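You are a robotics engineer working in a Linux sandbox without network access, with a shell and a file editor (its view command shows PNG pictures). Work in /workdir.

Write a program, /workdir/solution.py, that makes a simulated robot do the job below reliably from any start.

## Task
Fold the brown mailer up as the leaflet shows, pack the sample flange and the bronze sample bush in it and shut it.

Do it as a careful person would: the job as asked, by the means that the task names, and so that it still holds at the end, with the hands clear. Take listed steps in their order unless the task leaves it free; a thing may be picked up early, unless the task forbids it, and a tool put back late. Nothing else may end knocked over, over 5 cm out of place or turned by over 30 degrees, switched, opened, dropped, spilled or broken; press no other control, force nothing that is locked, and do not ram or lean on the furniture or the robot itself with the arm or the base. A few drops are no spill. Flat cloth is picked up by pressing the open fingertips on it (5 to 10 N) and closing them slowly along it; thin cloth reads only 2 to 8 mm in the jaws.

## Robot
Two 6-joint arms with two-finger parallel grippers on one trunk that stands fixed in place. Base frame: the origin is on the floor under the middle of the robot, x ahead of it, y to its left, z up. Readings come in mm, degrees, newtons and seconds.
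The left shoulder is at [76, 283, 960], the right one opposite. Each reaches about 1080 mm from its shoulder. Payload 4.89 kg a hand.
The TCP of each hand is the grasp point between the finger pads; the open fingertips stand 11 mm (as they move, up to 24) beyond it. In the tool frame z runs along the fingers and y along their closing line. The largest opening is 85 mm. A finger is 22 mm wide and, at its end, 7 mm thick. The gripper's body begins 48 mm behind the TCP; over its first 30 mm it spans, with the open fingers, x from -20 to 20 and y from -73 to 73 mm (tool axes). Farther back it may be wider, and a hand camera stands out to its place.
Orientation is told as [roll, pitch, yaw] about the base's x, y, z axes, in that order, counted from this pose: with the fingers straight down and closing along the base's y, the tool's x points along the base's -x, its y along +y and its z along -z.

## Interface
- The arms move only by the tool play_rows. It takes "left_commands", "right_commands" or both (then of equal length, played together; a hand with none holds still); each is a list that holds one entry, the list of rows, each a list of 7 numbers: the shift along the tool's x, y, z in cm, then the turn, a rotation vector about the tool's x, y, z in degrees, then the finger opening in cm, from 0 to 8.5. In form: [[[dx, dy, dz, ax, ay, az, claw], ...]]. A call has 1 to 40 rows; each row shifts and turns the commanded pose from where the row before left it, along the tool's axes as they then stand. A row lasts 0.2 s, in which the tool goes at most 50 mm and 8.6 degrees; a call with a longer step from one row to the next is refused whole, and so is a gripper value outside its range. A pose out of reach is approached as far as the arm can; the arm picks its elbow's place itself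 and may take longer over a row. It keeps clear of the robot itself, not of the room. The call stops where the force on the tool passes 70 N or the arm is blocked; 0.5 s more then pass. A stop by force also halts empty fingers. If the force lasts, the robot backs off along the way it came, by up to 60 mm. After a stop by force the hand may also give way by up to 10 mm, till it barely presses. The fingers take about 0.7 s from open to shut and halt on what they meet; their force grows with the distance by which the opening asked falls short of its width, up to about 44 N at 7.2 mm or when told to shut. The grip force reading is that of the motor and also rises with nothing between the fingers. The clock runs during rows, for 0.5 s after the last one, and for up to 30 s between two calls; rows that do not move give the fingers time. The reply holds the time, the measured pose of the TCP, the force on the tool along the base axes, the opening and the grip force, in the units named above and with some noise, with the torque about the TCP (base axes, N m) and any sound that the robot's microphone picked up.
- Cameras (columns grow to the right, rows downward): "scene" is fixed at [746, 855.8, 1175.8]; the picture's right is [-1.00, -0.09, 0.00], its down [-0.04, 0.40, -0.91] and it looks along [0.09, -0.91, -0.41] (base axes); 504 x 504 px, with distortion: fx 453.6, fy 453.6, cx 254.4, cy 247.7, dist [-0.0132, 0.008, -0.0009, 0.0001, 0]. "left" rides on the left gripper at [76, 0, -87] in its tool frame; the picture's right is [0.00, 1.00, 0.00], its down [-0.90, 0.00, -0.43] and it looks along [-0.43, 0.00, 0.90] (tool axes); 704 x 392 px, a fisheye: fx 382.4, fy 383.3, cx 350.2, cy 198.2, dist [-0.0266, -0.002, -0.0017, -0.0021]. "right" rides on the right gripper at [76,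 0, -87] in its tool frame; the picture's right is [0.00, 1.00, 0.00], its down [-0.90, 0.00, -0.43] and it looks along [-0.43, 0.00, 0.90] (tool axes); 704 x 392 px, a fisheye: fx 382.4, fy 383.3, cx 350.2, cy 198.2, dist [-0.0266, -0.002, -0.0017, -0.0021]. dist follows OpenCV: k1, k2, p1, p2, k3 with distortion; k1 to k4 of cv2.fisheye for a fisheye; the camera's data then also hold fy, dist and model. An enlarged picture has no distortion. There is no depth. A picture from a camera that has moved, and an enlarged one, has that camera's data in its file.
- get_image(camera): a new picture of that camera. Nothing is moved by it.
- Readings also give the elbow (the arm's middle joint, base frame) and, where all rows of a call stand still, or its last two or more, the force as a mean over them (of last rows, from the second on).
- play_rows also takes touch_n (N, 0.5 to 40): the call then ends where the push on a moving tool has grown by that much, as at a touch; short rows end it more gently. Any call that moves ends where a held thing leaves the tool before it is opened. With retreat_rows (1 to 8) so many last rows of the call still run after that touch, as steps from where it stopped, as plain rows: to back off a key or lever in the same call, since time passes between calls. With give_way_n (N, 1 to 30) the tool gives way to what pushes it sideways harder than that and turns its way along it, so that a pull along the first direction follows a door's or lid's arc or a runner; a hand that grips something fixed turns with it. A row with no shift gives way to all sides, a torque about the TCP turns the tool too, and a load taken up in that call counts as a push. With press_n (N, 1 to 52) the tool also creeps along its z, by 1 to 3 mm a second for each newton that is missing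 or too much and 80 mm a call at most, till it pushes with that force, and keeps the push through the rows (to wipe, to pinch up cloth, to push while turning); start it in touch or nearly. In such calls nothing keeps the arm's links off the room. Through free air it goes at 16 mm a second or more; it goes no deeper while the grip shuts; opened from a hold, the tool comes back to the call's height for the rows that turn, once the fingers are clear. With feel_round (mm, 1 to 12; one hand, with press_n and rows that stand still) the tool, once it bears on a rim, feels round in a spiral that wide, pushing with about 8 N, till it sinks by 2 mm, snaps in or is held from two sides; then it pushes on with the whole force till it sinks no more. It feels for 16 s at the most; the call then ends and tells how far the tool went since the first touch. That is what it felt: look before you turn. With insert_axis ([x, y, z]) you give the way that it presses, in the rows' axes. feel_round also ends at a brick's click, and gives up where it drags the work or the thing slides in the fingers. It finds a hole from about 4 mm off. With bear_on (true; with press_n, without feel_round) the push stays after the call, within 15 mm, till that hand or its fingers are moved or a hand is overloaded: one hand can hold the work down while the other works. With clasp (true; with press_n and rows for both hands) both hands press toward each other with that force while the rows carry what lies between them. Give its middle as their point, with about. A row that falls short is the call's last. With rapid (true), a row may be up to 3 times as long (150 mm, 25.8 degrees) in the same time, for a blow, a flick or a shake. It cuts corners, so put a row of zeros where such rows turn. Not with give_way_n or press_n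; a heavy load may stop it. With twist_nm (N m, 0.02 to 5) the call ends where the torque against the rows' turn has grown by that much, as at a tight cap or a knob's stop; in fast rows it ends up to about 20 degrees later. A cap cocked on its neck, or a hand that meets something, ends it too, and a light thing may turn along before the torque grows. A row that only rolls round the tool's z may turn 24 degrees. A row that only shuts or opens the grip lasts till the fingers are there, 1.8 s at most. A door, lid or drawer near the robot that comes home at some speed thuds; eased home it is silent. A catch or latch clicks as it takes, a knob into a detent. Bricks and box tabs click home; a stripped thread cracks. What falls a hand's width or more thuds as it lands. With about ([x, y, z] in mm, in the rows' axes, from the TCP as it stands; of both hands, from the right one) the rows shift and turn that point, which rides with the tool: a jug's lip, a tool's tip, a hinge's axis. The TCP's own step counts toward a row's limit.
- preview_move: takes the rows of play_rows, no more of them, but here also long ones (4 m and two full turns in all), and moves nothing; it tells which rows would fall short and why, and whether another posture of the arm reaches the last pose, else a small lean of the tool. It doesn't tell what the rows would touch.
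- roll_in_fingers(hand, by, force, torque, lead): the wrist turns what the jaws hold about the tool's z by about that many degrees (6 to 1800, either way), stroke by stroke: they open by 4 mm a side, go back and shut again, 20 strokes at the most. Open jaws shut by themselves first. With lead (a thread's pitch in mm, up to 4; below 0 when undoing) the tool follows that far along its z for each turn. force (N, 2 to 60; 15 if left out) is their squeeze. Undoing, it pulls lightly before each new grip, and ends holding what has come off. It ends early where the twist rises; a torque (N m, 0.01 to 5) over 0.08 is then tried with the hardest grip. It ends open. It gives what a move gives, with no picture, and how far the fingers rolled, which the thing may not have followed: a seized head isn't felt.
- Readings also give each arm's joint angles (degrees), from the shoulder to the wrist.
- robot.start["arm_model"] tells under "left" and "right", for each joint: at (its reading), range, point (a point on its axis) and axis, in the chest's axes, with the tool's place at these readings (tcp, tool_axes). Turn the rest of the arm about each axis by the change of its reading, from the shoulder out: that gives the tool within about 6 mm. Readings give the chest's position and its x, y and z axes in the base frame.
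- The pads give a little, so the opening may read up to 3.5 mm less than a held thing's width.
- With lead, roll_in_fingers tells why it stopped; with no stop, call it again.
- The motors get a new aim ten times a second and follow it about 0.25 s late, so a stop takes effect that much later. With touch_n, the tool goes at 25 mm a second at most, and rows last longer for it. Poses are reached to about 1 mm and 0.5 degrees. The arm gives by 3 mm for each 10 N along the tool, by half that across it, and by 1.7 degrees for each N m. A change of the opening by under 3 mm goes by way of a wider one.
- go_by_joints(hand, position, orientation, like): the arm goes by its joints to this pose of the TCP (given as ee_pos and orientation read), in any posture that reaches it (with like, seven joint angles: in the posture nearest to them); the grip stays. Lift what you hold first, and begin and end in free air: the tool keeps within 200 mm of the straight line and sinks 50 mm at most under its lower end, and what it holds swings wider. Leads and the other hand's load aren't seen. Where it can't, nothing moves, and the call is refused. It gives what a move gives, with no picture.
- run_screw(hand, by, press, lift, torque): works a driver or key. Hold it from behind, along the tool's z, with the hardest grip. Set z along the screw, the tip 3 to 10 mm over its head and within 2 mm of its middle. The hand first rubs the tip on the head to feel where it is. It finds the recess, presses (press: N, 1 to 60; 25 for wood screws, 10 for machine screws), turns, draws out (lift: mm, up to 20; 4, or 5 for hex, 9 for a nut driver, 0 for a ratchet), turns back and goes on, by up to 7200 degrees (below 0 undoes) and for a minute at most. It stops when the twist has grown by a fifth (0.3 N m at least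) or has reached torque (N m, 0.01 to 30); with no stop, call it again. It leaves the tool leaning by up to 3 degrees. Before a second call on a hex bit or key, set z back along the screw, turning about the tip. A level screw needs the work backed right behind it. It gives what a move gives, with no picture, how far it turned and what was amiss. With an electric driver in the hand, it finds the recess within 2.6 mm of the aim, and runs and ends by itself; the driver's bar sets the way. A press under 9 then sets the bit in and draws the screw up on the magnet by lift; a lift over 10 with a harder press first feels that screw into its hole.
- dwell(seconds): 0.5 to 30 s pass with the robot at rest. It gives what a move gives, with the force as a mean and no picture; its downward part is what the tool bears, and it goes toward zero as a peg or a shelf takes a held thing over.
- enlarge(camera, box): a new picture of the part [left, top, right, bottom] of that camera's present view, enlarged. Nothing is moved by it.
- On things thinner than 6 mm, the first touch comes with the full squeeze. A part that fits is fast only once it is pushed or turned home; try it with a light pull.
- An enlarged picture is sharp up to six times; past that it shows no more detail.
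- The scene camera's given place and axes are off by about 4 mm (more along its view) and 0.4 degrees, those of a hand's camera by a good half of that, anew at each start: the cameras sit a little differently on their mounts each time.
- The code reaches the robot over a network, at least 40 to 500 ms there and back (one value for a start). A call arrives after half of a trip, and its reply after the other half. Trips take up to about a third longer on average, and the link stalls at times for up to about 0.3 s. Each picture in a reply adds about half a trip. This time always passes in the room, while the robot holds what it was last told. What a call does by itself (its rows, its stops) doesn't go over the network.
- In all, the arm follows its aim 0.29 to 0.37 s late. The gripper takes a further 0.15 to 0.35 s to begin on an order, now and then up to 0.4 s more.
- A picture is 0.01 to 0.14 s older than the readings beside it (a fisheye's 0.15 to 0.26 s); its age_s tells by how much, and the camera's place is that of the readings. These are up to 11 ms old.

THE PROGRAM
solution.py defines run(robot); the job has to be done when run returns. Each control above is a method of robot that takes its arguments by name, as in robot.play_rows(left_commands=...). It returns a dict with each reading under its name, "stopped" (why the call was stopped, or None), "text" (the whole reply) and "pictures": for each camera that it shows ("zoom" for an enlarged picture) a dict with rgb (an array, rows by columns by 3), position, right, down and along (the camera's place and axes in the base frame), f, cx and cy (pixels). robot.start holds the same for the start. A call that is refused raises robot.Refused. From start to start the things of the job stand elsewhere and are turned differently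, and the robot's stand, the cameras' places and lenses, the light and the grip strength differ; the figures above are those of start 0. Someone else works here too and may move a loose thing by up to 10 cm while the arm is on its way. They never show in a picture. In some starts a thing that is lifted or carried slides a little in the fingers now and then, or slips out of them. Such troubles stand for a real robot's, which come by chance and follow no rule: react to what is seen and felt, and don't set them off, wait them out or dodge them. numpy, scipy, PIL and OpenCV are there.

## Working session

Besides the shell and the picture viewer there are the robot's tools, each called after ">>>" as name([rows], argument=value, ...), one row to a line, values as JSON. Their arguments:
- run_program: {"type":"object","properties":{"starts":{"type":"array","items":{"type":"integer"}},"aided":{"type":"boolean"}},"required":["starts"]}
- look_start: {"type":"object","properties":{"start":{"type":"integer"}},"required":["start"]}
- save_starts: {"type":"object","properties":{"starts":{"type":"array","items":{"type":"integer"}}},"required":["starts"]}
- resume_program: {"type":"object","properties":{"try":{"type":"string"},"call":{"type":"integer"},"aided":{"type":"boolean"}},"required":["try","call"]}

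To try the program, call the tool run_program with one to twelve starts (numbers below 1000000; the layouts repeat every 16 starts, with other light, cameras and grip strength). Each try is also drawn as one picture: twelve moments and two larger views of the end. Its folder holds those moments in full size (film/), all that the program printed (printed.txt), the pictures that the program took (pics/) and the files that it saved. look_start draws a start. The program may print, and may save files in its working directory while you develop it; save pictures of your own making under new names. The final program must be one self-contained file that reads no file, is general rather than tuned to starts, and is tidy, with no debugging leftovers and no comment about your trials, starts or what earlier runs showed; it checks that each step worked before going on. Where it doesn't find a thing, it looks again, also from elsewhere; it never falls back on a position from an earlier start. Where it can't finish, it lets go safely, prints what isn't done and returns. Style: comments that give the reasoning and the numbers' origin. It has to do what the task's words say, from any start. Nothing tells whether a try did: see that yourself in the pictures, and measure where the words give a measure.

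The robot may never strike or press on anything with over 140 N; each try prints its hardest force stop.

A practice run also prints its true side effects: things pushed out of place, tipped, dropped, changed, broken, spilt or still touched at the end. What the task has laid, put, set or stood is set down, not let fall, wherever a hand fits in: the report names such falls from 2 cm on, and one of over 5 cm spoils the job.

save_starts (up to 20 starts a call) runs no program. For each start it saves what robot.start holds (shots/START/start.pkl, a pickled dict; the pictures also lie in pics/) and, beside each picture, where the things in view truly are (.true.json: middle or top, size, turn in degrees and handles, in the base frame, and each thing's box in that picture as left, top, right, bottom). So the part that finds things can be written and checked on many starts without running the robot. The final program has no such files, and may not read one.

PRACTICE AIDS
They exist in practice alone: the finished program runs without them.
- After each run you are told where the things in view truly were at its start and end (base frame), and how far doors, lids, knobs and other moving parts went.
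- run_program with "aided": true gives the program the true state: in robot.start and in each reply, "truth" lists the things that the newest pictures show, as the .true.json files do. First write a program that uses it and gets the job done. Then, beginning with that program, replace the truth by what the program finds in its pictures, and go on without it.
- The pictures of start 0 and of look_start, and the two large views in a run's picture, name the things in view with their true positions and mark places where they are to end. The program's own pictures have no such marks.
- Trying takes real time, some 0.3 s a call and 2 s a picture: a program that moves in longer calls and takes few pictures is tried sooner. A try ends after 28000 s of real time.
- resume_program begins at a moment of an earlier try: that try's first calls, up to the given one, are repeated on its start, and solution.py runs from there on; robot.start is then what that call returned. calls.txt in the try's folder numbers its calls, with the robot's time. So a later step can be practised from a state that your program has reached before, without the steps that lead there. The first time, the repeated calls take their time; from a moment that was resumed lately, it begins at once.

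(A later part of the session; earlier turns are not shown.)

>>> run_program(starts=[28,8,5,25,29], aided=true)

```text
start 28: the program ran to its end; ended at 663 s after 269 calls; force stops 0; side effects: none; picture: runs/034_start28/film.png
truly, at the start (base frame, mm): brown mailer middle [765.0, 79.0, 741.0], turned -63.0 degrees; sample flange middle [876.0, -173.0, 748.0], turned 160.0 degrees; brown mailer inside top [768.0, 81.0, 743.0], turned -63.0 degrees; bronze sample bush middle [837.0, 289.0, 748.0], turned 83.0 degrees; brown mailer left inner wall middle [678.0, 249.0, 741.0], turned to -0.0 degrees (shut 90.0, open 0.0); brown mailer left wall top middle [693.0, 220.0, 741.0], turned to -0.0 degrees (shut 90.0, open 0.0); brown mailer left outer wall middle [708.0, 190.0, 741.0], turned to -0.0 degrees (shut 90.0, open 0.0); brown mailer left front ear middle [642.0, 143.0, 741.0], turned to -0.0 degrees (shut 90.0, open 0.0); brown mailer left back ear middle [785.0, 216.0, 741.0], turned to 0.0 degrees (shut 90.0, open 0.0); brown mailer left lid wing middle [862.0, 246.0, 741.0], turned to 0.0 degrees (shut 90.0, open 0.0); brown mailer front wall middle [692.0, 42.0, 741.0], turned to 0.0 degrees (shut 90.0, open 0.0); brown mailer back wall middle [838.0, 116.0, 741.0], turned to -0.0 degrees (shut 90.0, open 0.0); brown mailer right front ear middle [744.0, -58.0, 741.0], turned to -0.0 degrees (shut 90.0, open 0.0); brown mailer lid middle [909.0, 153.0, 741.0], turned to -0.0 degrees (shut 90.0, open 0.0); brown mailer tuck flap middle [978.0, 187.0, 741.0], turned to -0.0 degrees (shut 90.0, open 0.0); brown mailer right outer wall middle [821.0, -32.0, 741.0], turned to -0.0 degrees (shut 90.0, open 0.0)
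truly, at the end (base frame, mm): brown mailer middle [699.0, 20.0, 741.0], turned -91.0 degrees; brown mailer left wall top middle [700.0, 110.0, 803.0], turned to 87.2 degrees (shut 90.0, open 0.0); brown mailer left outer wall middle [700.0, 114.0, 772.0], turned to 89.5 degrees (shut 90.0, open 0.0); brown mailer left lid wing middle [701.0, 101.0, 778.0], turned to 92.6 degrees (shut 90.0, open 0.0); brown mailer left inner wall middle [700.0, 106.0, 773.0], turned to 92.2 degrees (shut 90.0, open 0.0); brown mailer right wall top middle [698.0, -70.0, 802.0], turned to 91.6 degrees (shut 90.0, open 0.0); brown mailer lid middle [699.0, 20.0, 800.0], turned to 91.4 degrees (shut 90.0, open 0.0); brown mailer right outer wall middle [698.0, -74.0, 772.0], turned to 89.6 degrees (shut 90.0, open 0.0); brown mailer right lid wing middle [699.0, -62.0, 778.0], turned to 90.7 degrees (shut 90.0, open 0.0); brown mailer right inner wall middle [698.0, -66.0, 773.0], turned to 87.7 degrees (shut 90.0, open 0.0); brown mailer front wall middle [647.0, 20.0, 772.0], turned to 89.2 degrees (shut 90.0, open 0.0); brown mailer back wall middle [750.0, 20.0, 772.0], turned to 91.2 degrees (shut 90.0, open 0.0); leaflet middle [1107.0, -106.0, 873.0], turned -104.0 degrees
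truly, parts that move: brown mailer left inner wall turns from 90 (shut) to 0 (open) degrees: -0 at the start, -0 to 110.1 on the way, 92.2 at the end; brown mailer left wall top turns from 90 (shut) to 0 (open) degrees: -0 at the start, -0.2 to 94.7 on the way, 87.2 at the end; brown mailer left outer wall turns from 90 (shut) to 0 (open) degrees: -0 at the start, -0 to 90.5 on the way, 89.5 at the end; brown mailer left front ear turns from 90 (shut) to 0 (open) degrees: -0 at the start, -27.9 to 155.3 on the way, 89.4 at the end; brown mailer left back ear turns from 90 (shut) to 0 (open) degrees: 0 at the start, -25 to 160.8 on the way, 89.5 at the end; brown mailer left lid wing turns from 90 (shut) to 0 (open) degrees: 0 at the start, 0 to 160.6 on the way, 92.6 at the end; brown mailer front wall turns from 90 (shut) to 0 (open) degrees: 0 at the start, -4.7 to 147 on the way, 89.2 at the end; brown mailer back wall turns from 90 (shut) to 0 (open) degrees: -0 at the start, -2.3 to 145.5 on the way, 91.2 at the end
The mailer is folded, packed and shut.

start 8: the program ran to its end; ended at 572 s after 249 calls; force stops 0; side effects: none; picture: runs/034_start8/film.png
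truly, at the start (base frame, mm): brown mailer middle [743.0, 71.0, 741.0], turned -80.0 degrees; sample flange middle [789.0, -343.0, 748.0], turned -136.0 degrees; brown mailer inside top [747.0, 72.0, 743.0], turned -80.0 degrees; bronze sample bush middle [839.0, 340.0, 748.0], turned 48.0 degrees; brown mailer left inner wall middle [711.0, 260.0, 741.0], turned to -0.0 degrees (shut 90.0, open 0.0); brown mailer left front ear middle [645.0, 169.0, 741.0], turned to -0.0 degrees (shut 90.0, open 0.0); brown mailer left wall top middle [716.0, 227.0, 741.0], turned to -0.0 degrees (shut 90.0, open 0.0); brown mailer left outer wall middle [722.0, 194.0, 741.0], turned to -0.0 degrees (shut 90.0, open 0.0); brown mailer right inner wall middle [775.0, -117.0, 741.0], turned to -0.0 degrees (shut 90.0, open 0.0); brown mailer right front ear middle [682.0, -53.0, 741.0], turned to -0.0 degrees (shut 90.0, open 0.0); brown mailer right wall top middle [769.0, -84.0, 741.0], turned to -0.0 degrees (shut 90.0, open 0.0); brown mailer left back ear middle [803.0, 196.0, 741.0], turned to 0.0 degrees (shut 90.0, open 0.0); brown mailer front wall middle [662.0, 58.0, 741.0], turned to 0.0 degrees (shut 90.0, open 0.0); brown mailer right outer wall middle [764.0, -51.0, 741.0], turned to -0.0 degrees (shut 90.0, open 0.0); brown mailer left lid wing middle [886.0, 201.0, 741.0], turned to 0.0 degrees (shut 90.0, open 0.0); brown mailer back wall middle [824.0, 85.0, 741.0], turned to -0.0 degrees (shut 90.0, open 0.0)
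truly, at the end (base frame, mm): brown mailer middle [698.0, 20.0, 741.0], turned -94.0 degrees; brown mailer left wall top middle [704.0, 110.0, 803.0], turned to 84.6 degrees (shut 90.0, open 0.0); brown mailer left outer wall middle [704.0, 113.0, 772.0], turned to 89.6 degrees (shut 90.0, open 0.0); brown mailer left lid wing middle [704.0, 101.0, 778.0], turned to 91.4 degrees (shut 90.0, open 0.0); brown mailer left inner wall middle [704.0, 106.0, 773.0], turned to 94.7 degrees (shut 90.0, open 0.0); brown mailer right wall top middle [692.0, -70.0, 802.0], turned to 92.7 degrees (shut 90.0, open 0.0); brown mailer lid middle [698.0, 20.0, 800.0], turned to 91.1 degrees (shut 90.0, open 0.0); brown mailer right outer wall middle [692.0, -74.0, 772.0], turned to 89.6 degrees (shut 90.0, open 0.0); brown mailer right lid wing middle [694.0, -63.0, 778.0], turned to 89.1 degrees (shut 90.0, open 0.0); brown mailer right inner wall middle [692.0, -66.0, 773.0], turned to 86.6 degrees (shut 90.0, open 0.0); brown mailer front wall middle [646.0, 23.0, 772.0], turned to 89.2 degrees (shut 90.0, open 0.0); brown mailer back wall middle [749.0, 16.0, 772.0], turned to 91.2 degrees (shut 90.0, open 0.0); leaflet middle [1095.0, -33.0, 873.0], turned -108.0 degrees
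truly, parts that move: brown mailer left inner wall turns from 90 (shut) to 0 (open) degrees: -0 at the start, -0 to 109.6 on the way, 94.7 at the end; brown mailer left front ear turns from 90 (shut) to 0 (open) degrees: -0 at the start, -27.9 to 160.6 on the way, 89.4 at the end; brown mailer left wall top turns from 90 (shut) to 0 (open) degrees: -0 at the start, -0.2 to 92.9 on the way, 84.6 at the end; brown mailer left outer wall turns from 90 (shut) to 0 (open) degrees: -0 at the start, -0 to 90.5 on the way, 89.6 at the end; brown mailer right inner wall turns from 90 (shut) to 0 (open) degrees: -0 at the start, -0 to 109.7 on the way, 86.6 at the end; brown mailer right front ear turns from 90 (shut) to 0 (open) degrees: -0 at the start, -27.9 to 162.5 on the way, 89.4 at the end; brown mailer right wall top turns from 90 (shut) to 0 (open) degrees: -0 at the start, -0.1 to 99.1 on the way, 92.7 at the end; brown mailer left back ear turns from 90 (shut) to 0 (open) degrees: 0 at the start, -23.7 to 155.1 on the way, 89.5 at the end
The mailer is folded, packed and shut.

start 5: the program ran to its end; ended at 123 s after 53 calls; force stops 1, the hardest at 70 N; side effects: none; picture: runs/034_start5/film.png
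truly, at the start (base frame, mm): brown mailer middle [826.0, 95.0, 741.0], turned 135.0 degrees; sample flange middle [800.0, -218.0, 748.0], turned -106.0 degrees; brown mailer inside top [823.0, 92.0, 743.0], turned 135.0 degrees; bronze sample bush middle [869.0, 371.0, 748.0], turned -82.0 degrees; brown mailer right inner wall middle [692.0, 231.0, 741.0], turned to -0.0 degrees (shut 90.0, open 0.0); brown mailer tuck flap middle [655.0, -73.0, 741.0], turned to -0.0 degrees (shut 90.0, open 0.0); brown mailer right wall top middle [715.0, 208.0, 741.0], turned to -0.0 degrees (shut 90.0, open 0.0); brown mailer right outer wall middle [739.0, 183.0, 741.0], turned to -0.0 degrees (shut 90.0, open 0.0); brown mailer right front ear middle [804.0, 232.0, 741.0], turned to -0.0 degrees (shut 90.0, open 0.0); brown mailer lid middle [710.0, -19.0, 741.0], turned to -0.0 degrees (shut 90.0, open 0.0); brown mailer right lid wing middle [637.0, 55.0, 741.0], turned to 0.0 degrees (shut 90.0, open 0.0); brown mailer right back ear middle [689.0, 119.0, 741.0], turned to 0.0 degrees (shut 90.0, open 0.0); brown mailer left lid wing middle [783.0, -93.0, 741.0], turned to 0.0 degrees (shut 90.0, open 0.0); brown mailer back wall middle [767.0, 37.0, 741.0], turned to -0.0 degrees (shut 90.0, open 0.0); brown mailer front wall middle [884.0, 152.0, 741.0], turned to 0.0 degrees (shut 90.0, open 0.0)
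truly, at the end (base frame, mm): brown mailer middle [706.0, 6.0, 742.0], turned -133.0 degrees; sample flange middle [830.0, -330.0, 748.0], turned -112.0 degrees; brown mailer inside top [709.0, 3.0, 743.0], turned -133.0 degrees; bronze sample bush middle [869.0, 371.0, 748.0], turned -82.0 degrees; brown mailer left front ear middle [724.0, 143.0, 742.0], turned to 1.1 degrees (shut 90.0, open 0.0); brown mailer right back ear middle [688.0, -131.0, 742.0], turned to 1.2 degrees (shut 90.0, open 0.0); brown mailer right lid wing middle [754.0, -181.0, 742.0], turned to 0.5 degrees (shut 90.0, open 0.0); brown mailer back wall middle [766.0, -50.0, 742.0], turned to -0.0 degrees (shut 90.0, open 0.0); brown mailer front wall middle [647.0, 62.0, 742.0], turned to 0.2 degrees (shut 90.0, open 0.0); brown mailer left outer wall middle [791.0, 96.0, 742.0], turned to 0.3 degrees (shut 90.0, open 0.0); brown mailer right outer wall middle [621.0, -85.0, 742.0], turned to 0.0 degrees (shut 90.0, open 0.0); brown mailer left wall top middle [814.0, 121.0, 742.0], turned to -0.1 degrees (shut 90.0, open 0.0); brown mailer lid middle [825.0, -105.0, 742.0], turned to 0.0 degrees (shut 90.0, open 0.0); brown mailer right wall top middle [598.0, -109.0, 742.0], turned to -0.0 degrees (shut 90.0, open 0.0); brown mailer left inner wall middle [837.0, 145.0, 742.0], turned to -0.0 degrees (shut 90.0, open 0.0); brown mailer right inner wall middle [576.0, -133.0, 742.0], turned to -0.0 degrees (shut 90.0, open 0.0)
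truly, parts that move: brown mailer right inner wall turns from 90 (shut) to 0 (open) degrees: -0 at the start, -0 to -0 on the way, -0 at the end; brown mailer tuck flap turns from 90 (shut) to 0 (open) degrees: -0 at the start, -0 to -0 on the way, 0 at the end; brown mailer right wall top turns from 90 (shut) to 0 (open) degrees: -0 at the start, -0 to -0 on the way, -0 at the end; brown mailer right outer wall turns from 90 (shut) to 0 (open) degrees: -0 at the start, -0 to 0.2 on the way, 0 at the end; brown mailer right front ear turns from 90 (shut) to 0 (open) degrees: -0 at the start, -0 to 1.1 on the way, 1 at the end; brown mailer lid turns from 90 (shut) to 0 (open) degrees: -0 at the start, -0 to 0.3 on the way, 0 at the end; brown mailer right lid wing turns from 90 (shut) to 0 (open) degrees: 0 at the start, 0 to 0.5 on the way, 0.5 at the end; brown mailer right back ear turns from 90 (shut) to 0 (open) degrees: 0 at the start, 0 to 1.2 on the way, 1.2 at the end
Stopped: a move was cut short (stopped in row 17 (left hand): the force on the tool passed its limit at 70 N (the readings are from after the stop); the commanded pose is now the measured one). Not done: raising the front and back wall, locking the sides, packing the parts, shutting the lid.

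start 25: the program ran to its end; ended at 606 s after 260 calls; force stops 0; side effects: none; picture: runs/034_start25/film.png
truly, at the start (base frame, mm): brown mailer middle [768.0, 57.0, 741.0], turned -107.0 degrees; sample flange middle [727.0, -208.0, 748.0], turned -35.0 degrees; brown mailer inside top [771.0, 56.0, 743.0], turned -107.0 degrees; bronze sample bush middle [890.0, 346.0, 748.0], turned 170.0 degrees; brown mailer right inner wall middle [710.0, -125.0, 741.0], turned to -0.0 degrees (shut 90.0, open 0.0); brown mailer right front ear middle [657.0, -26.0, 741.0], turned to -0.0 degrees (shut 90.0, open 0.0); brown mailer right wall top middle [720.0, -93.0, 741.0], turned to -0.0 degrees (shut 90.0, open 0.0); brown mailer right outer wall middle [731.0, -61.0, 741.0], turned to -0.0 degrees (shut 90.0, open 0.0); brown mailer left front ear middle [725.0, 189.0, 741.0], turned to -0.0 degrees (shut 90.0, open 0.0); brown mailer right back ear middle [811.0, -74.0, 741.0], turned to 0.0 degrees (shut 90.0, open 0.0); brown mailer front wall middle [690.0, 82.0, 741.0], turned to 0.0 degrees (shut 90.0, open 0.0); brown mailer left wall top middle [815.0, 208.0, 741.0], turned to -0.0 degrees (shut 90.0, open 0.0); brown mailer left outer wall middle [805.0, 176.0, 741.0], turned to -0.0 degrees (shut 90.0, open 0.0); brown mailer left inner wall middle [825.0, 239.0, 741.0], turned to -0.0 degrees (shut 90.0, open 0.0)
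truly, at the end (base frame, mm): brown mailer left wall top middle [749.0, 109.0, 803.0], turned to 89.3 degrees (shut 90.0, open 0.0); brown mailer left outer wall middle [749.0, 112.0, 772.0], turned to 89.5 degrees (shut 90.0, open 0.0); brown mailer left lid wing middle [750.0, 100.0, 779.0], turned to 91.1 degrees (shut 90.0, open 0.0); brown mailer left inner wall middle [749.0, 105.0, 773.0], turned to 90.0 degrees (shut 90.0, open 0.0); brown mailer right wall top middle [746.0, -71.0, 802.0], turned to 91.8 degrees (shut 90.0, open 0.0); brown mailer lid middle [747.0, 19.0, 801.0], turned to 90.3 degrees (shut 90.0, open 0.0); brown mailer right outer wall middle [746.0, -75.0, 772.0], turned to 89.6 degrees (shut 90.0, open 0.0); brown mailer right lid wing middle [747.0, -63.0, 779.0], turned to 91.1 degrees (shut 90.0, open 0.0); brown mailer right inner wall middle [746.0, -68.0, 773.0], turned to 87.5 degrees (shut 90.0, open 0.0); brown mailer tuck flap middle [698.0, 20.0, 773.0], turned to 89.3 degrees (shut 90.0, open 0.0); brown mailer front wall middle [695.0, 20.0, 772.0], turned to 89.1 degrees (shut 90.0, open 0.0); brown mailer back wall middle [798.0, 18.0, 772.0], turned to 91.3 degrees (shut 90.0, open 0.0)
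truly, parts that move: brown mailer right inner wall turns from 90 (shut) to 0 (open) degrees: -0 at the start, -0 to 110.4 on the way, 87.5 at the end; brown mailer right front ear turns from 90 (shut) to 0 (open) degrees: -0 at the start, -52.3 to 161.1 on the way, 89.4 at the end; brown mailer right wall top turns from 90 (shut) to 0 (open) degrees: -0 at the start, -0.1 to 99 on the way, 91.8 at the end; brown mailer right outer wall turns from 90 (shut) to 0 (open) degrees: -0 at the start, -0.1 to 90.5 on the way, 89.6 at the end; brown mailer left front ear turns from 90 (shut) to 0 (open) degrees: -0 at the start, -52.3 to 156.9 on the way, 89.4 at the end; brown mailer right back ear turns from 90 (shut) to 0 (open) degrees: 0 at the start, -27.9 to 159.9 on the way, 89.5 at the end; brown mailer front wall turns from 90 (shut) to 0 (open) degrees: 0 at the start, -4.4 to 153.5 on the way, 89.1 at the end; brown mailer left wall top turns from 90 (shut) to 0 (open) degrees: -0 at the start, -0.1 to 96.2 on the way, 89.3 at the end
The mailer is folded, packed and shut.

start 29: the program ran to its end; ended at 579 s after 268 calls; force stops 0; side effects: none; picture: runs/034_start29/film.png
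truly, at the start (base frame, mm): brown mailer middle [734.0, -40.0, 741.0], turned -95.0 degrees; sample flange middle [846.0, -283.0, 748.0], turned -155.0 degrees; brown mailer inside top [738.0, -41.0, 743.0], turned -95.0 degrees; bronze sample bush middle [701.0, 286.0, 748.0], turned 4.0 degrees; brown mailer left inner wall middle [751.0, 150.0, 741.0], turned to -0.0 degrees (shut 90.0, open 0.0); brown mailer left wall top middle [748.0, 117.0, 741.0], turned to -0.0 degrees (shut 90.0, open 0.0); brown mailer left front ear middle [664.0, 79.0, 741.0], turned to -0.0 degrees (shut 90.0, open 0.0); brown mailer left outer wall middle [745.0, 83.0, 741.0], turned to -0.0 degrees (shut 90.0, open 0.0); brown mailer right inner wall middle [718.0, -231.0, 741.0], turned to -0.0 degrees (shut 90.0, open 0.0); brown mailer right wall top middle [721.0, -198.0, 741.0], turned to -0.0 degrees (shut 90.0, open 0.0); brown mailer right front ear middle [644.0, -145.0, 741.0], turned to -0.0 degrees (shut 90.0, open 0.0); brown mailer right outer wall middle [723.0, -164.0, 741.0], turned to -0.0 degrees (shut 90.0, open 0.0); brown mailer left back ear middle [824.0, 65.0, 741.0], turned to 0.0 degrees (shut 90.0, open 0.0); brown mailer right back ear middle [805.0, -160.0, 741.0], turned to 0.0 degrees (shut 90.0, open 0.0); brown mailer front wall middle [653.0, -33.0, 741.0], turned to 0.0 degrees (shut 90.0, open 0.0); brown mailer left lid wing middle [905.0, 49.0, 741.0], turned to 0.0 degrees (shut 90.0, open 0.0)
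truly, at the end (base frame, mm): brown mailer left wall top middle [702.0, 110.0, 803.0], turned to 89.6 degrees (shut 90.0, open 0.0); brown mailer left outer wall middle [702.0, 113.0, 772.0], turned to 89.5 degrees (shut 90.0, open 0.0); brown mailer left lid wing middle [703.0, 101.0, 778.0], turned to 91.1 degrees (shut 90.0, open 0.0); brown mailer left inner wall middle [702.0, 106.0, 773.0], turned to 89.7 degrees (shut 90.0, open 0.0); brown mailer right wall top middle [697.0, -70.0, 802.0], turned to 91.7 degrees (shut 90.0, open 0.0); brown mailer lid middle [700.0, 20.0, 801.0], turned to 90.9 degrees (shut 90.0, open 0.0); brown mailer right outer wall middle [697.0, -74.0, 772.0], turned to 89.6 degrees (shut 90.0, open 0.0); brown mailer right lid wing middle [699.0, -62.0, 778.0], turned to 90.3 degrees (shut 90.0, open 0.0); brown mailer right inner wall middle [697.0, -67.0, 773.0], turned to 87.6 degrees (shut 90.0, open 0.0); brown mailer front wall middle [648.0, 21.0, 772.0], turned to 89.1 degrees (shut 90.0, open 0.0); brown mailer back wall middle [751.0, 18.0, 772.0], turned to 91.2 degrees (shut 90.0, open 0.0); leaflet middle [1148.0, -117.0, 873.0], turned -104.0 degrees
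truly, parts that move: brown mailer left inner wall turns from 90 (shut) to 0 (open) degrees: -0 at the start, -0 to 105.7 on the way, 89.7 at the end; brown mailer left wall top turns from 90 (shut) to 0 (open) degrees: -0 at the start, -0.2 to 96.8 on the way, 89.6 at the end; brown mailer left front ear turns from 90 (shut) to 0 (open) degrees: -0 at the start, -34.6 to 156.7 on the way, 89.4 at the end; brown mailer left outer wall turns from 90 (shut) to 0 (open) degrees: -0 at the start, -0.1 to 90.4 on the way, 89.5 at the end; brown mailer right inner wall turns from 90 (shut) to 0 (open) degrees: -0 at the start, -0 to 109.8 on the way, 87.6 at the end; brown mailer right wall top turns from 90 (shut) to 0 (open) degrees: -0 at the start, -0.2 to 99.1 on the way, 91.7 at the end; brown mailer right front ear turns from 90 (shut) to 0 (open) degrees: -0 at the start, -34.6 to 158.6 on the way, 89.4 at the end; brown mailer right outer wall turns from 90 (shut) to 0 (open) degrees: -0 at the start, -0.1 to 90.4 on the way, 89.6 at the end
The mailer is folded, packed and shut.
```

```bash
cd /workdir; ./S 034
```

```text
== 034_start5 Stopped: a move was cut short (stopped in row 17 (left hand): the force on the tool passed 
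  fits 7 min n 356 maxerr [1.5, 3.0, 0.6] minc  big {'drag': 14}
    | tip clicks 0 thud 0 | discs .98
   
== 034_start8 The mailer is folded, packed and shut. 
  fits 22 min n 103 maxerr [2.2, 1.7, 0.6] minc 0.043 big {'drag': 15}
   F85 F86 lfe94 lbe91 F88 rfe94 rbe88 lw92 rw90 tk39 | tip 3.0 63.3 63.2 clicks 2 thud 0 | discs .98 .69 .95 .92 .64 .70
    / tk=88 lid=35 / tk=121 lid=48 / lid=63 / lid=91 tk=88
== 034_start25 The mailer is folded, packed and shut. 
  fits 24 min n 120 maxerr [2.0, 2.6, 0.5] minc 0.047 big {'drag': 13}
   F88 F88 lfe90 lbe95 F89 rfe94 rbe92 lw91 rw94 tk38 | tip 2.9 63.2 63.0 clicks 2 thud 0 | discs .98 .96 .87 .65 .69
   tk=84 lid=35 / tk=121 lid=46 / lid=64 / lid=90 tk=89
== 034_start28 The mailer is folded, packed and shut. 
  fits 24 min n 98 maxerr [2.1, 1.4, 0.7] minc 0.038 big {'drag': 14}
   F86 F86 lfe88 lbe94 F88 rfe92 rbe93 lw92 rw93 tk39 | tip 2.7 63.6 63.5 clicks 2 thud 0 | discs .97 .64 .96 .81 .63 .69
   tk=90 lid=35 / tk=120 lid=44 / lid=63 / lid=91 tk=88
== 034_start29 The mailer is folded, packed and shut. 
  fits 24 min n 112 maxerr [1.5, 2.4, 0.6] minc 0.037 big {'drag': 15}
   F86 F86 lfe90 lbe93 F88 rfe92 rbe94 lw93 rw92 tk38 | tip 3.0 63.0 63.1 clicks 2 thud 0 | discs .98 .60 .97 .87 .61 .68
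   tk=85 lid=36 / tk=122 lid=48 / lid=64 / lid=91 tk=89
```

```bash
cd /workdir && wc -l src/* && tail -30 runs/034_start5/log.txt && tail -15 runs/034_start5/calls.txt
```

```text
   68 src/a_head.py
  288 src/b_vision.py
   95 src/c_arms.py
  746 src/d_job.py
  102 src/devtail.py
 1299 total
1 survey:569 t2 x=826 y=95 turn=-135 flange=800,-218,748,0 bush=869,371,748,0 
  3 fit n=539 827.0,92.9,-135.6 ERR 1.0,-2.1,-0.6
4 pick:677 t7 R e0,-4,-2  
  disc steel 0.98 802,-220 1.9,-1.6
8 pick:688 t13 R o25.1  
9 move_part:703 t14 R o25.1 flange=798,-220,759,0 
10 move_part:703 t16 R o25.1 flange=831,-329,760,0 
11 move_part:703 t18 R o25.1  
12 move_part:706 t20 R e1,0,5 o25.1 flange=830,-330,749,0 row 7 (right hand): the force on the tool changed b
  17 fit n=534 826.8,92.9,-135.6 ERR 0.8,-2.1,-0.6
19 drag:785 t40 L e2,-1,-4 F1.9,1.5,5.4 R e3,4,-5 F2.1,4.4,13.0 x=731 y=7 turn=-113 
20 drag:786 t42 R e-2,-1,-6 y=5 
  23 fit n=375 731.5,2.7,-112.8 ERR 1.5,-2.3,0.2
25 drag:785 t56 L e4,-3,-5 F4.6,1.2,9.6 R e1,2,-5 F-3.2,-1.0,7.1 x=723 turn=-100 
26 drag:786 t57 L e-1,1,-6  
  29 fit n=356 723.1,2.7,-99.1 ERR 1.1,-2.3,-0.1
31 drag:785 t70 L e3,-2,-4 F4.8,1.7,9.8 R e0,1,-4 F-1.6,-0.8,3.0 x=715 turn=-88 
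32 drag:786 t71 L e-1,-1,-7  
  35 fit n=389 715.1,3.0,-87.4 ERR 1.1,-3.0,0.6
37 drag:785 t85 L e4,-2,-5 F3.4,1.1,9.9 R e0,1,-5 F-1.9,0.7,3.4 x=707 y=8 turn=-67 
38 drag:786 t87 L e-2,1,-6  
  41 fit n=450 707.2,5.0,-67.4 ERR 1.2,-2.0,-0.4
43 drag:785 t101 L e3,-2,-5 F4.0,0.8,8.2 R e1,1,-4 F-1.6,-0.1,3.0 y=5 turn=-51 
44 drag:786 t102 L e-1,-1,-5 R F-1.0,0.6,1.1  
45 survey:569 t105 L e-2,4,-1  
  47 fit n=472 707.9,2.8,-51.2 ERR 0.9,-2.2,-0.2
49 drag:785 t114 L e4,-2,-4 F-2.1,0.5,3.0 R e-3,1,-4 turn=-43 row 17 (left hand): the force on the tool passed it
39 89.7 s play_rows
40 89.9 s get_image
41 90.3 s get_image
42 94.9 s play_rows
43 100.8 s play_rows
44 102.3 s play_rows
45 105.2 s play_rows
46 105.4 s get_image
47 105.8 s get_image
48 110.3 s play_rows
49 114.5 s play_rows
50 116.6 s play_rows
51 118.9 s play_rows
52 121.0 s play_rows
53 123.3 s play_rows
```

```bash
cd /workdir && cat src/a_head.py src/c_arms.py
```

```text
"""Fold the mailer as its leaflet shows, pack the flange and the bush, and shut it.

Flat card offers a finger no hold, so the blank is dragged to the bench's front
edge, where fingers get under its flaps. Then: back and front wall up, ears in,
sides rolled over the ears into their slots, parts in, wings and tuck folded,
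lid down. The hand cameras follow the mailer by fitting a hinged model of it.

Lengths are in mm, angles in degrees, forces in N. Mailer coordinates (u, v, z)
start on the bench under the middle of its base: u toward the lid, v to the left.
Hand poses are written for the left hand and mirrored for the right one.
"""
import re
from dataclasses import dataclass

import cv2
import numpy as np
from scipy.spatial.transform import Rotation

HANDS = ("left", "right")
SIGN = {"left": 1, "right": -1}
UP = np.array([0.0, 0.0, 1.0])
DOWNWARD = np.diag([-1.0, 1.0, -1.0])  # the tool's axes at roll = pitch = yaw = 0

# The blank's cutting pattern, measured on pictures of it, crease to crease.
SKIN = 1.3  # half the card's thickness
HALF_U, HALF_V = 51.5, 93.0  # base
WALL, SIDE, RIDGE = 61.5, 62.5, 6.2  # front and back wall, side wall, its narrow top
LID, TUCK = 100.3, 54.7
EAR_V, WING_V = 90.5, 82.5  # creases of the ears and of the lid's wings
RIM = SKIN + WALL  # height of the lid's hinge

PAD = 11.0  # half a finger's width


class Trouble(Exception):
    """A step has not worked; the text says which."""


def vec(*values):
    return np.array(values, float)


def sin(angle):
    return np.sin(np.radians(angle))


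def cos(angle):
    return np.cos(np.radians(angle))


def wrap(angle):
    return (angle + 180) % 360 - 180


def rot(axis, angle):
    return Rotation.from_rotvec(np.radians(angle) * np.asarray(axis, float)).as_matrix()


def lean(out=0, ahead=0, roll=0, yaw=0):
    """Tool axes with the wrist tipped outward and the fingers pointing ahead."""
    return rot(UP, yaw) @ rot((1, 0, 0), -out) @ rot((0, 1, 0), -ahead) @ DOWNWARD @ rot(UP, roll)


def tip_length(opening):
    """TCP to fingertips: 24 shut and 11 open, as the fingers swing on 57 mm links."""
    return np.sqrt(57**2 - (opening / 2 - 5.5) ** 2) - 32.73


# ---------------------------------------------------------------- moving


class Arms:
    """Plays straight moves between poses (TCP, tool axes, opening) as rows."""

    ROW_TIME, MOST_ROWS = 0.2, 40

    def __init__(self, robot):
        self.robot, self.reply = robot, robot.start
        self.aim = {hand: (*self.pose(hand), np.clip(self.opening(hand), 0, 85)) for hand in HANDS}
        self.clicks = 0

    def pose(self, hand):
        turn = Rotation.from_euler("xyz", self.reply[f"{hand}_orientation"], degrees=True)
        return vec(*self.reply[f"{hand}_ee_pos"]), turn.as_matrix() @ DOWNWARD

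    def opening(self, hand):
        return self.reply[f"{hand}_opening"]

    def force(self, hand):
        return vec(*self.reply[f"{hand}_contact_force"])

    def tip(self, hand):
        position, axes = self.pose(hand)
        return position + axes[:, 2] * tip_length(min(self.opening(hand), 85))

    def take_reading_as_aim(self, hand):
        self.aim[hand] = (*self.pose(hand), self.aim[hand][2])

    def subdivide(self, paths, speed):
        """One pose a row; the hands reach their waypoints together, turning 35 deg/s at most."""
        poses = {hand: [self.aim[hand]] for hand in paths}
        for goals in zip(*paths.values()):
            legs = [(poses[hand][-1], goal, Rotation.from_matrix(poses[hand][-1][1].T @ goal[1]).as_rotvec())
                    for hand, goal in zip(paths, goals)]
            seconds = max(max(np.linalg.norm(goal[0] - start[0]) / speed, np.degrees(np.linalg.norm(turn)) / 35)
                          for start, goal, turn in legs)
            shares = np.linspace(0, 1, int(seconds / self.ROW_TIME) + 2)[1:]
            for hand, (start, goal, turn) in zip(paths, legs):
                poses[hand] += [(start[0] + k * (goal[0] - start[0]),
                                 start[1] @ Rotation.from_rotvec(k * turn).as_matrix(),
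                                 start[2] + k * (goal[2] - start[2])) for k in shares]
        return {hand: path[1:] for hand, path in poses.items()}

    def row(self, hand, pose):
        position, axes, _ = self.aim[hand]
        self.aim[hand] = pose
        turn = np.degrees(Rotation.from_matrix(axes.T @ pose[1]).as_rotvec())
        return [round(float(x), 5) for x in (*(axes.T @ (pose[0] - position) / 10), *turn, pose[2] / 10)]

    def move(self, paths, speed=150, rest=0, laden=False, **options):
        """Play hand -> waypoints, then rest for so many rows.

        Returns the reason if a touch that was asked for, or the loss of a load, ended it early."""
        for hand in paths:
            # Rows are relative. A lightly loaded arm hardly gives, so its reading is the best start.
            if np.linalg.norm(self.force(hand)) < 6:
                self.take_reading_as_aim(hand)
        poses = {hand: path + path[-1:] * rest for hand, path in self.subdivide(paths, speed).items()}
        while any(poses.values()):
            rows = {f"{hand}_commands": [[self.row(hand, pose) for pose in path[:self.MOST_ROWS]]]
                    for hand, path in poses.items()}
            self.reply = self.robot.play_rows(**rows, **options)
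            text, stop, played = self.reply["text"], self.reply["stopped"], self.MOST_ROWS
            self.clicks += bool(re.search("heard:.*click", text))
            if stop or "press_n" in options or "out of reach" in text:
                for hand in paths:
                    self.take_reading_as_aim(hand)
            if stop and "held thing left" in stop:
                if laden:
                    return stop
                # This is also said when fingers lift off the card: go on from that row.
                row = re.search(r"row (\d+)", stop)
                played = int(row.group(1)) if row else played
            elif stop and "touch_n" in options:
                return stop
            elif stop:
                raise Trouble(f"a move was cut short ({stop})")
            poses = {hand: path[played:] for hand, path in poses.items()}
        return None

    def shift(self, hands, by, **options):
        """Move in a straight line from where the hands are."""
        return self.move({hand: [(self.aim[hand][0] + by, *self.aim[hand][1:])] for hand in hands}, **options)

    def fingers(self, hand, opening):
        """Open or shut on the spot; five rows cover the gripper's delay and travel."""
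        self.move({hand: [(*self.aim[hand][:2], opening)]}, rest=5)

    def press_down(self, hand, force, rest=5, **options):
        downward = [float(x) for x in self.aim[hand][1].T @ -UP]
        self.move({hand: [self.aim[hand]]}, rest=rest, press_n=force, insert_axis=downward, **options)
```

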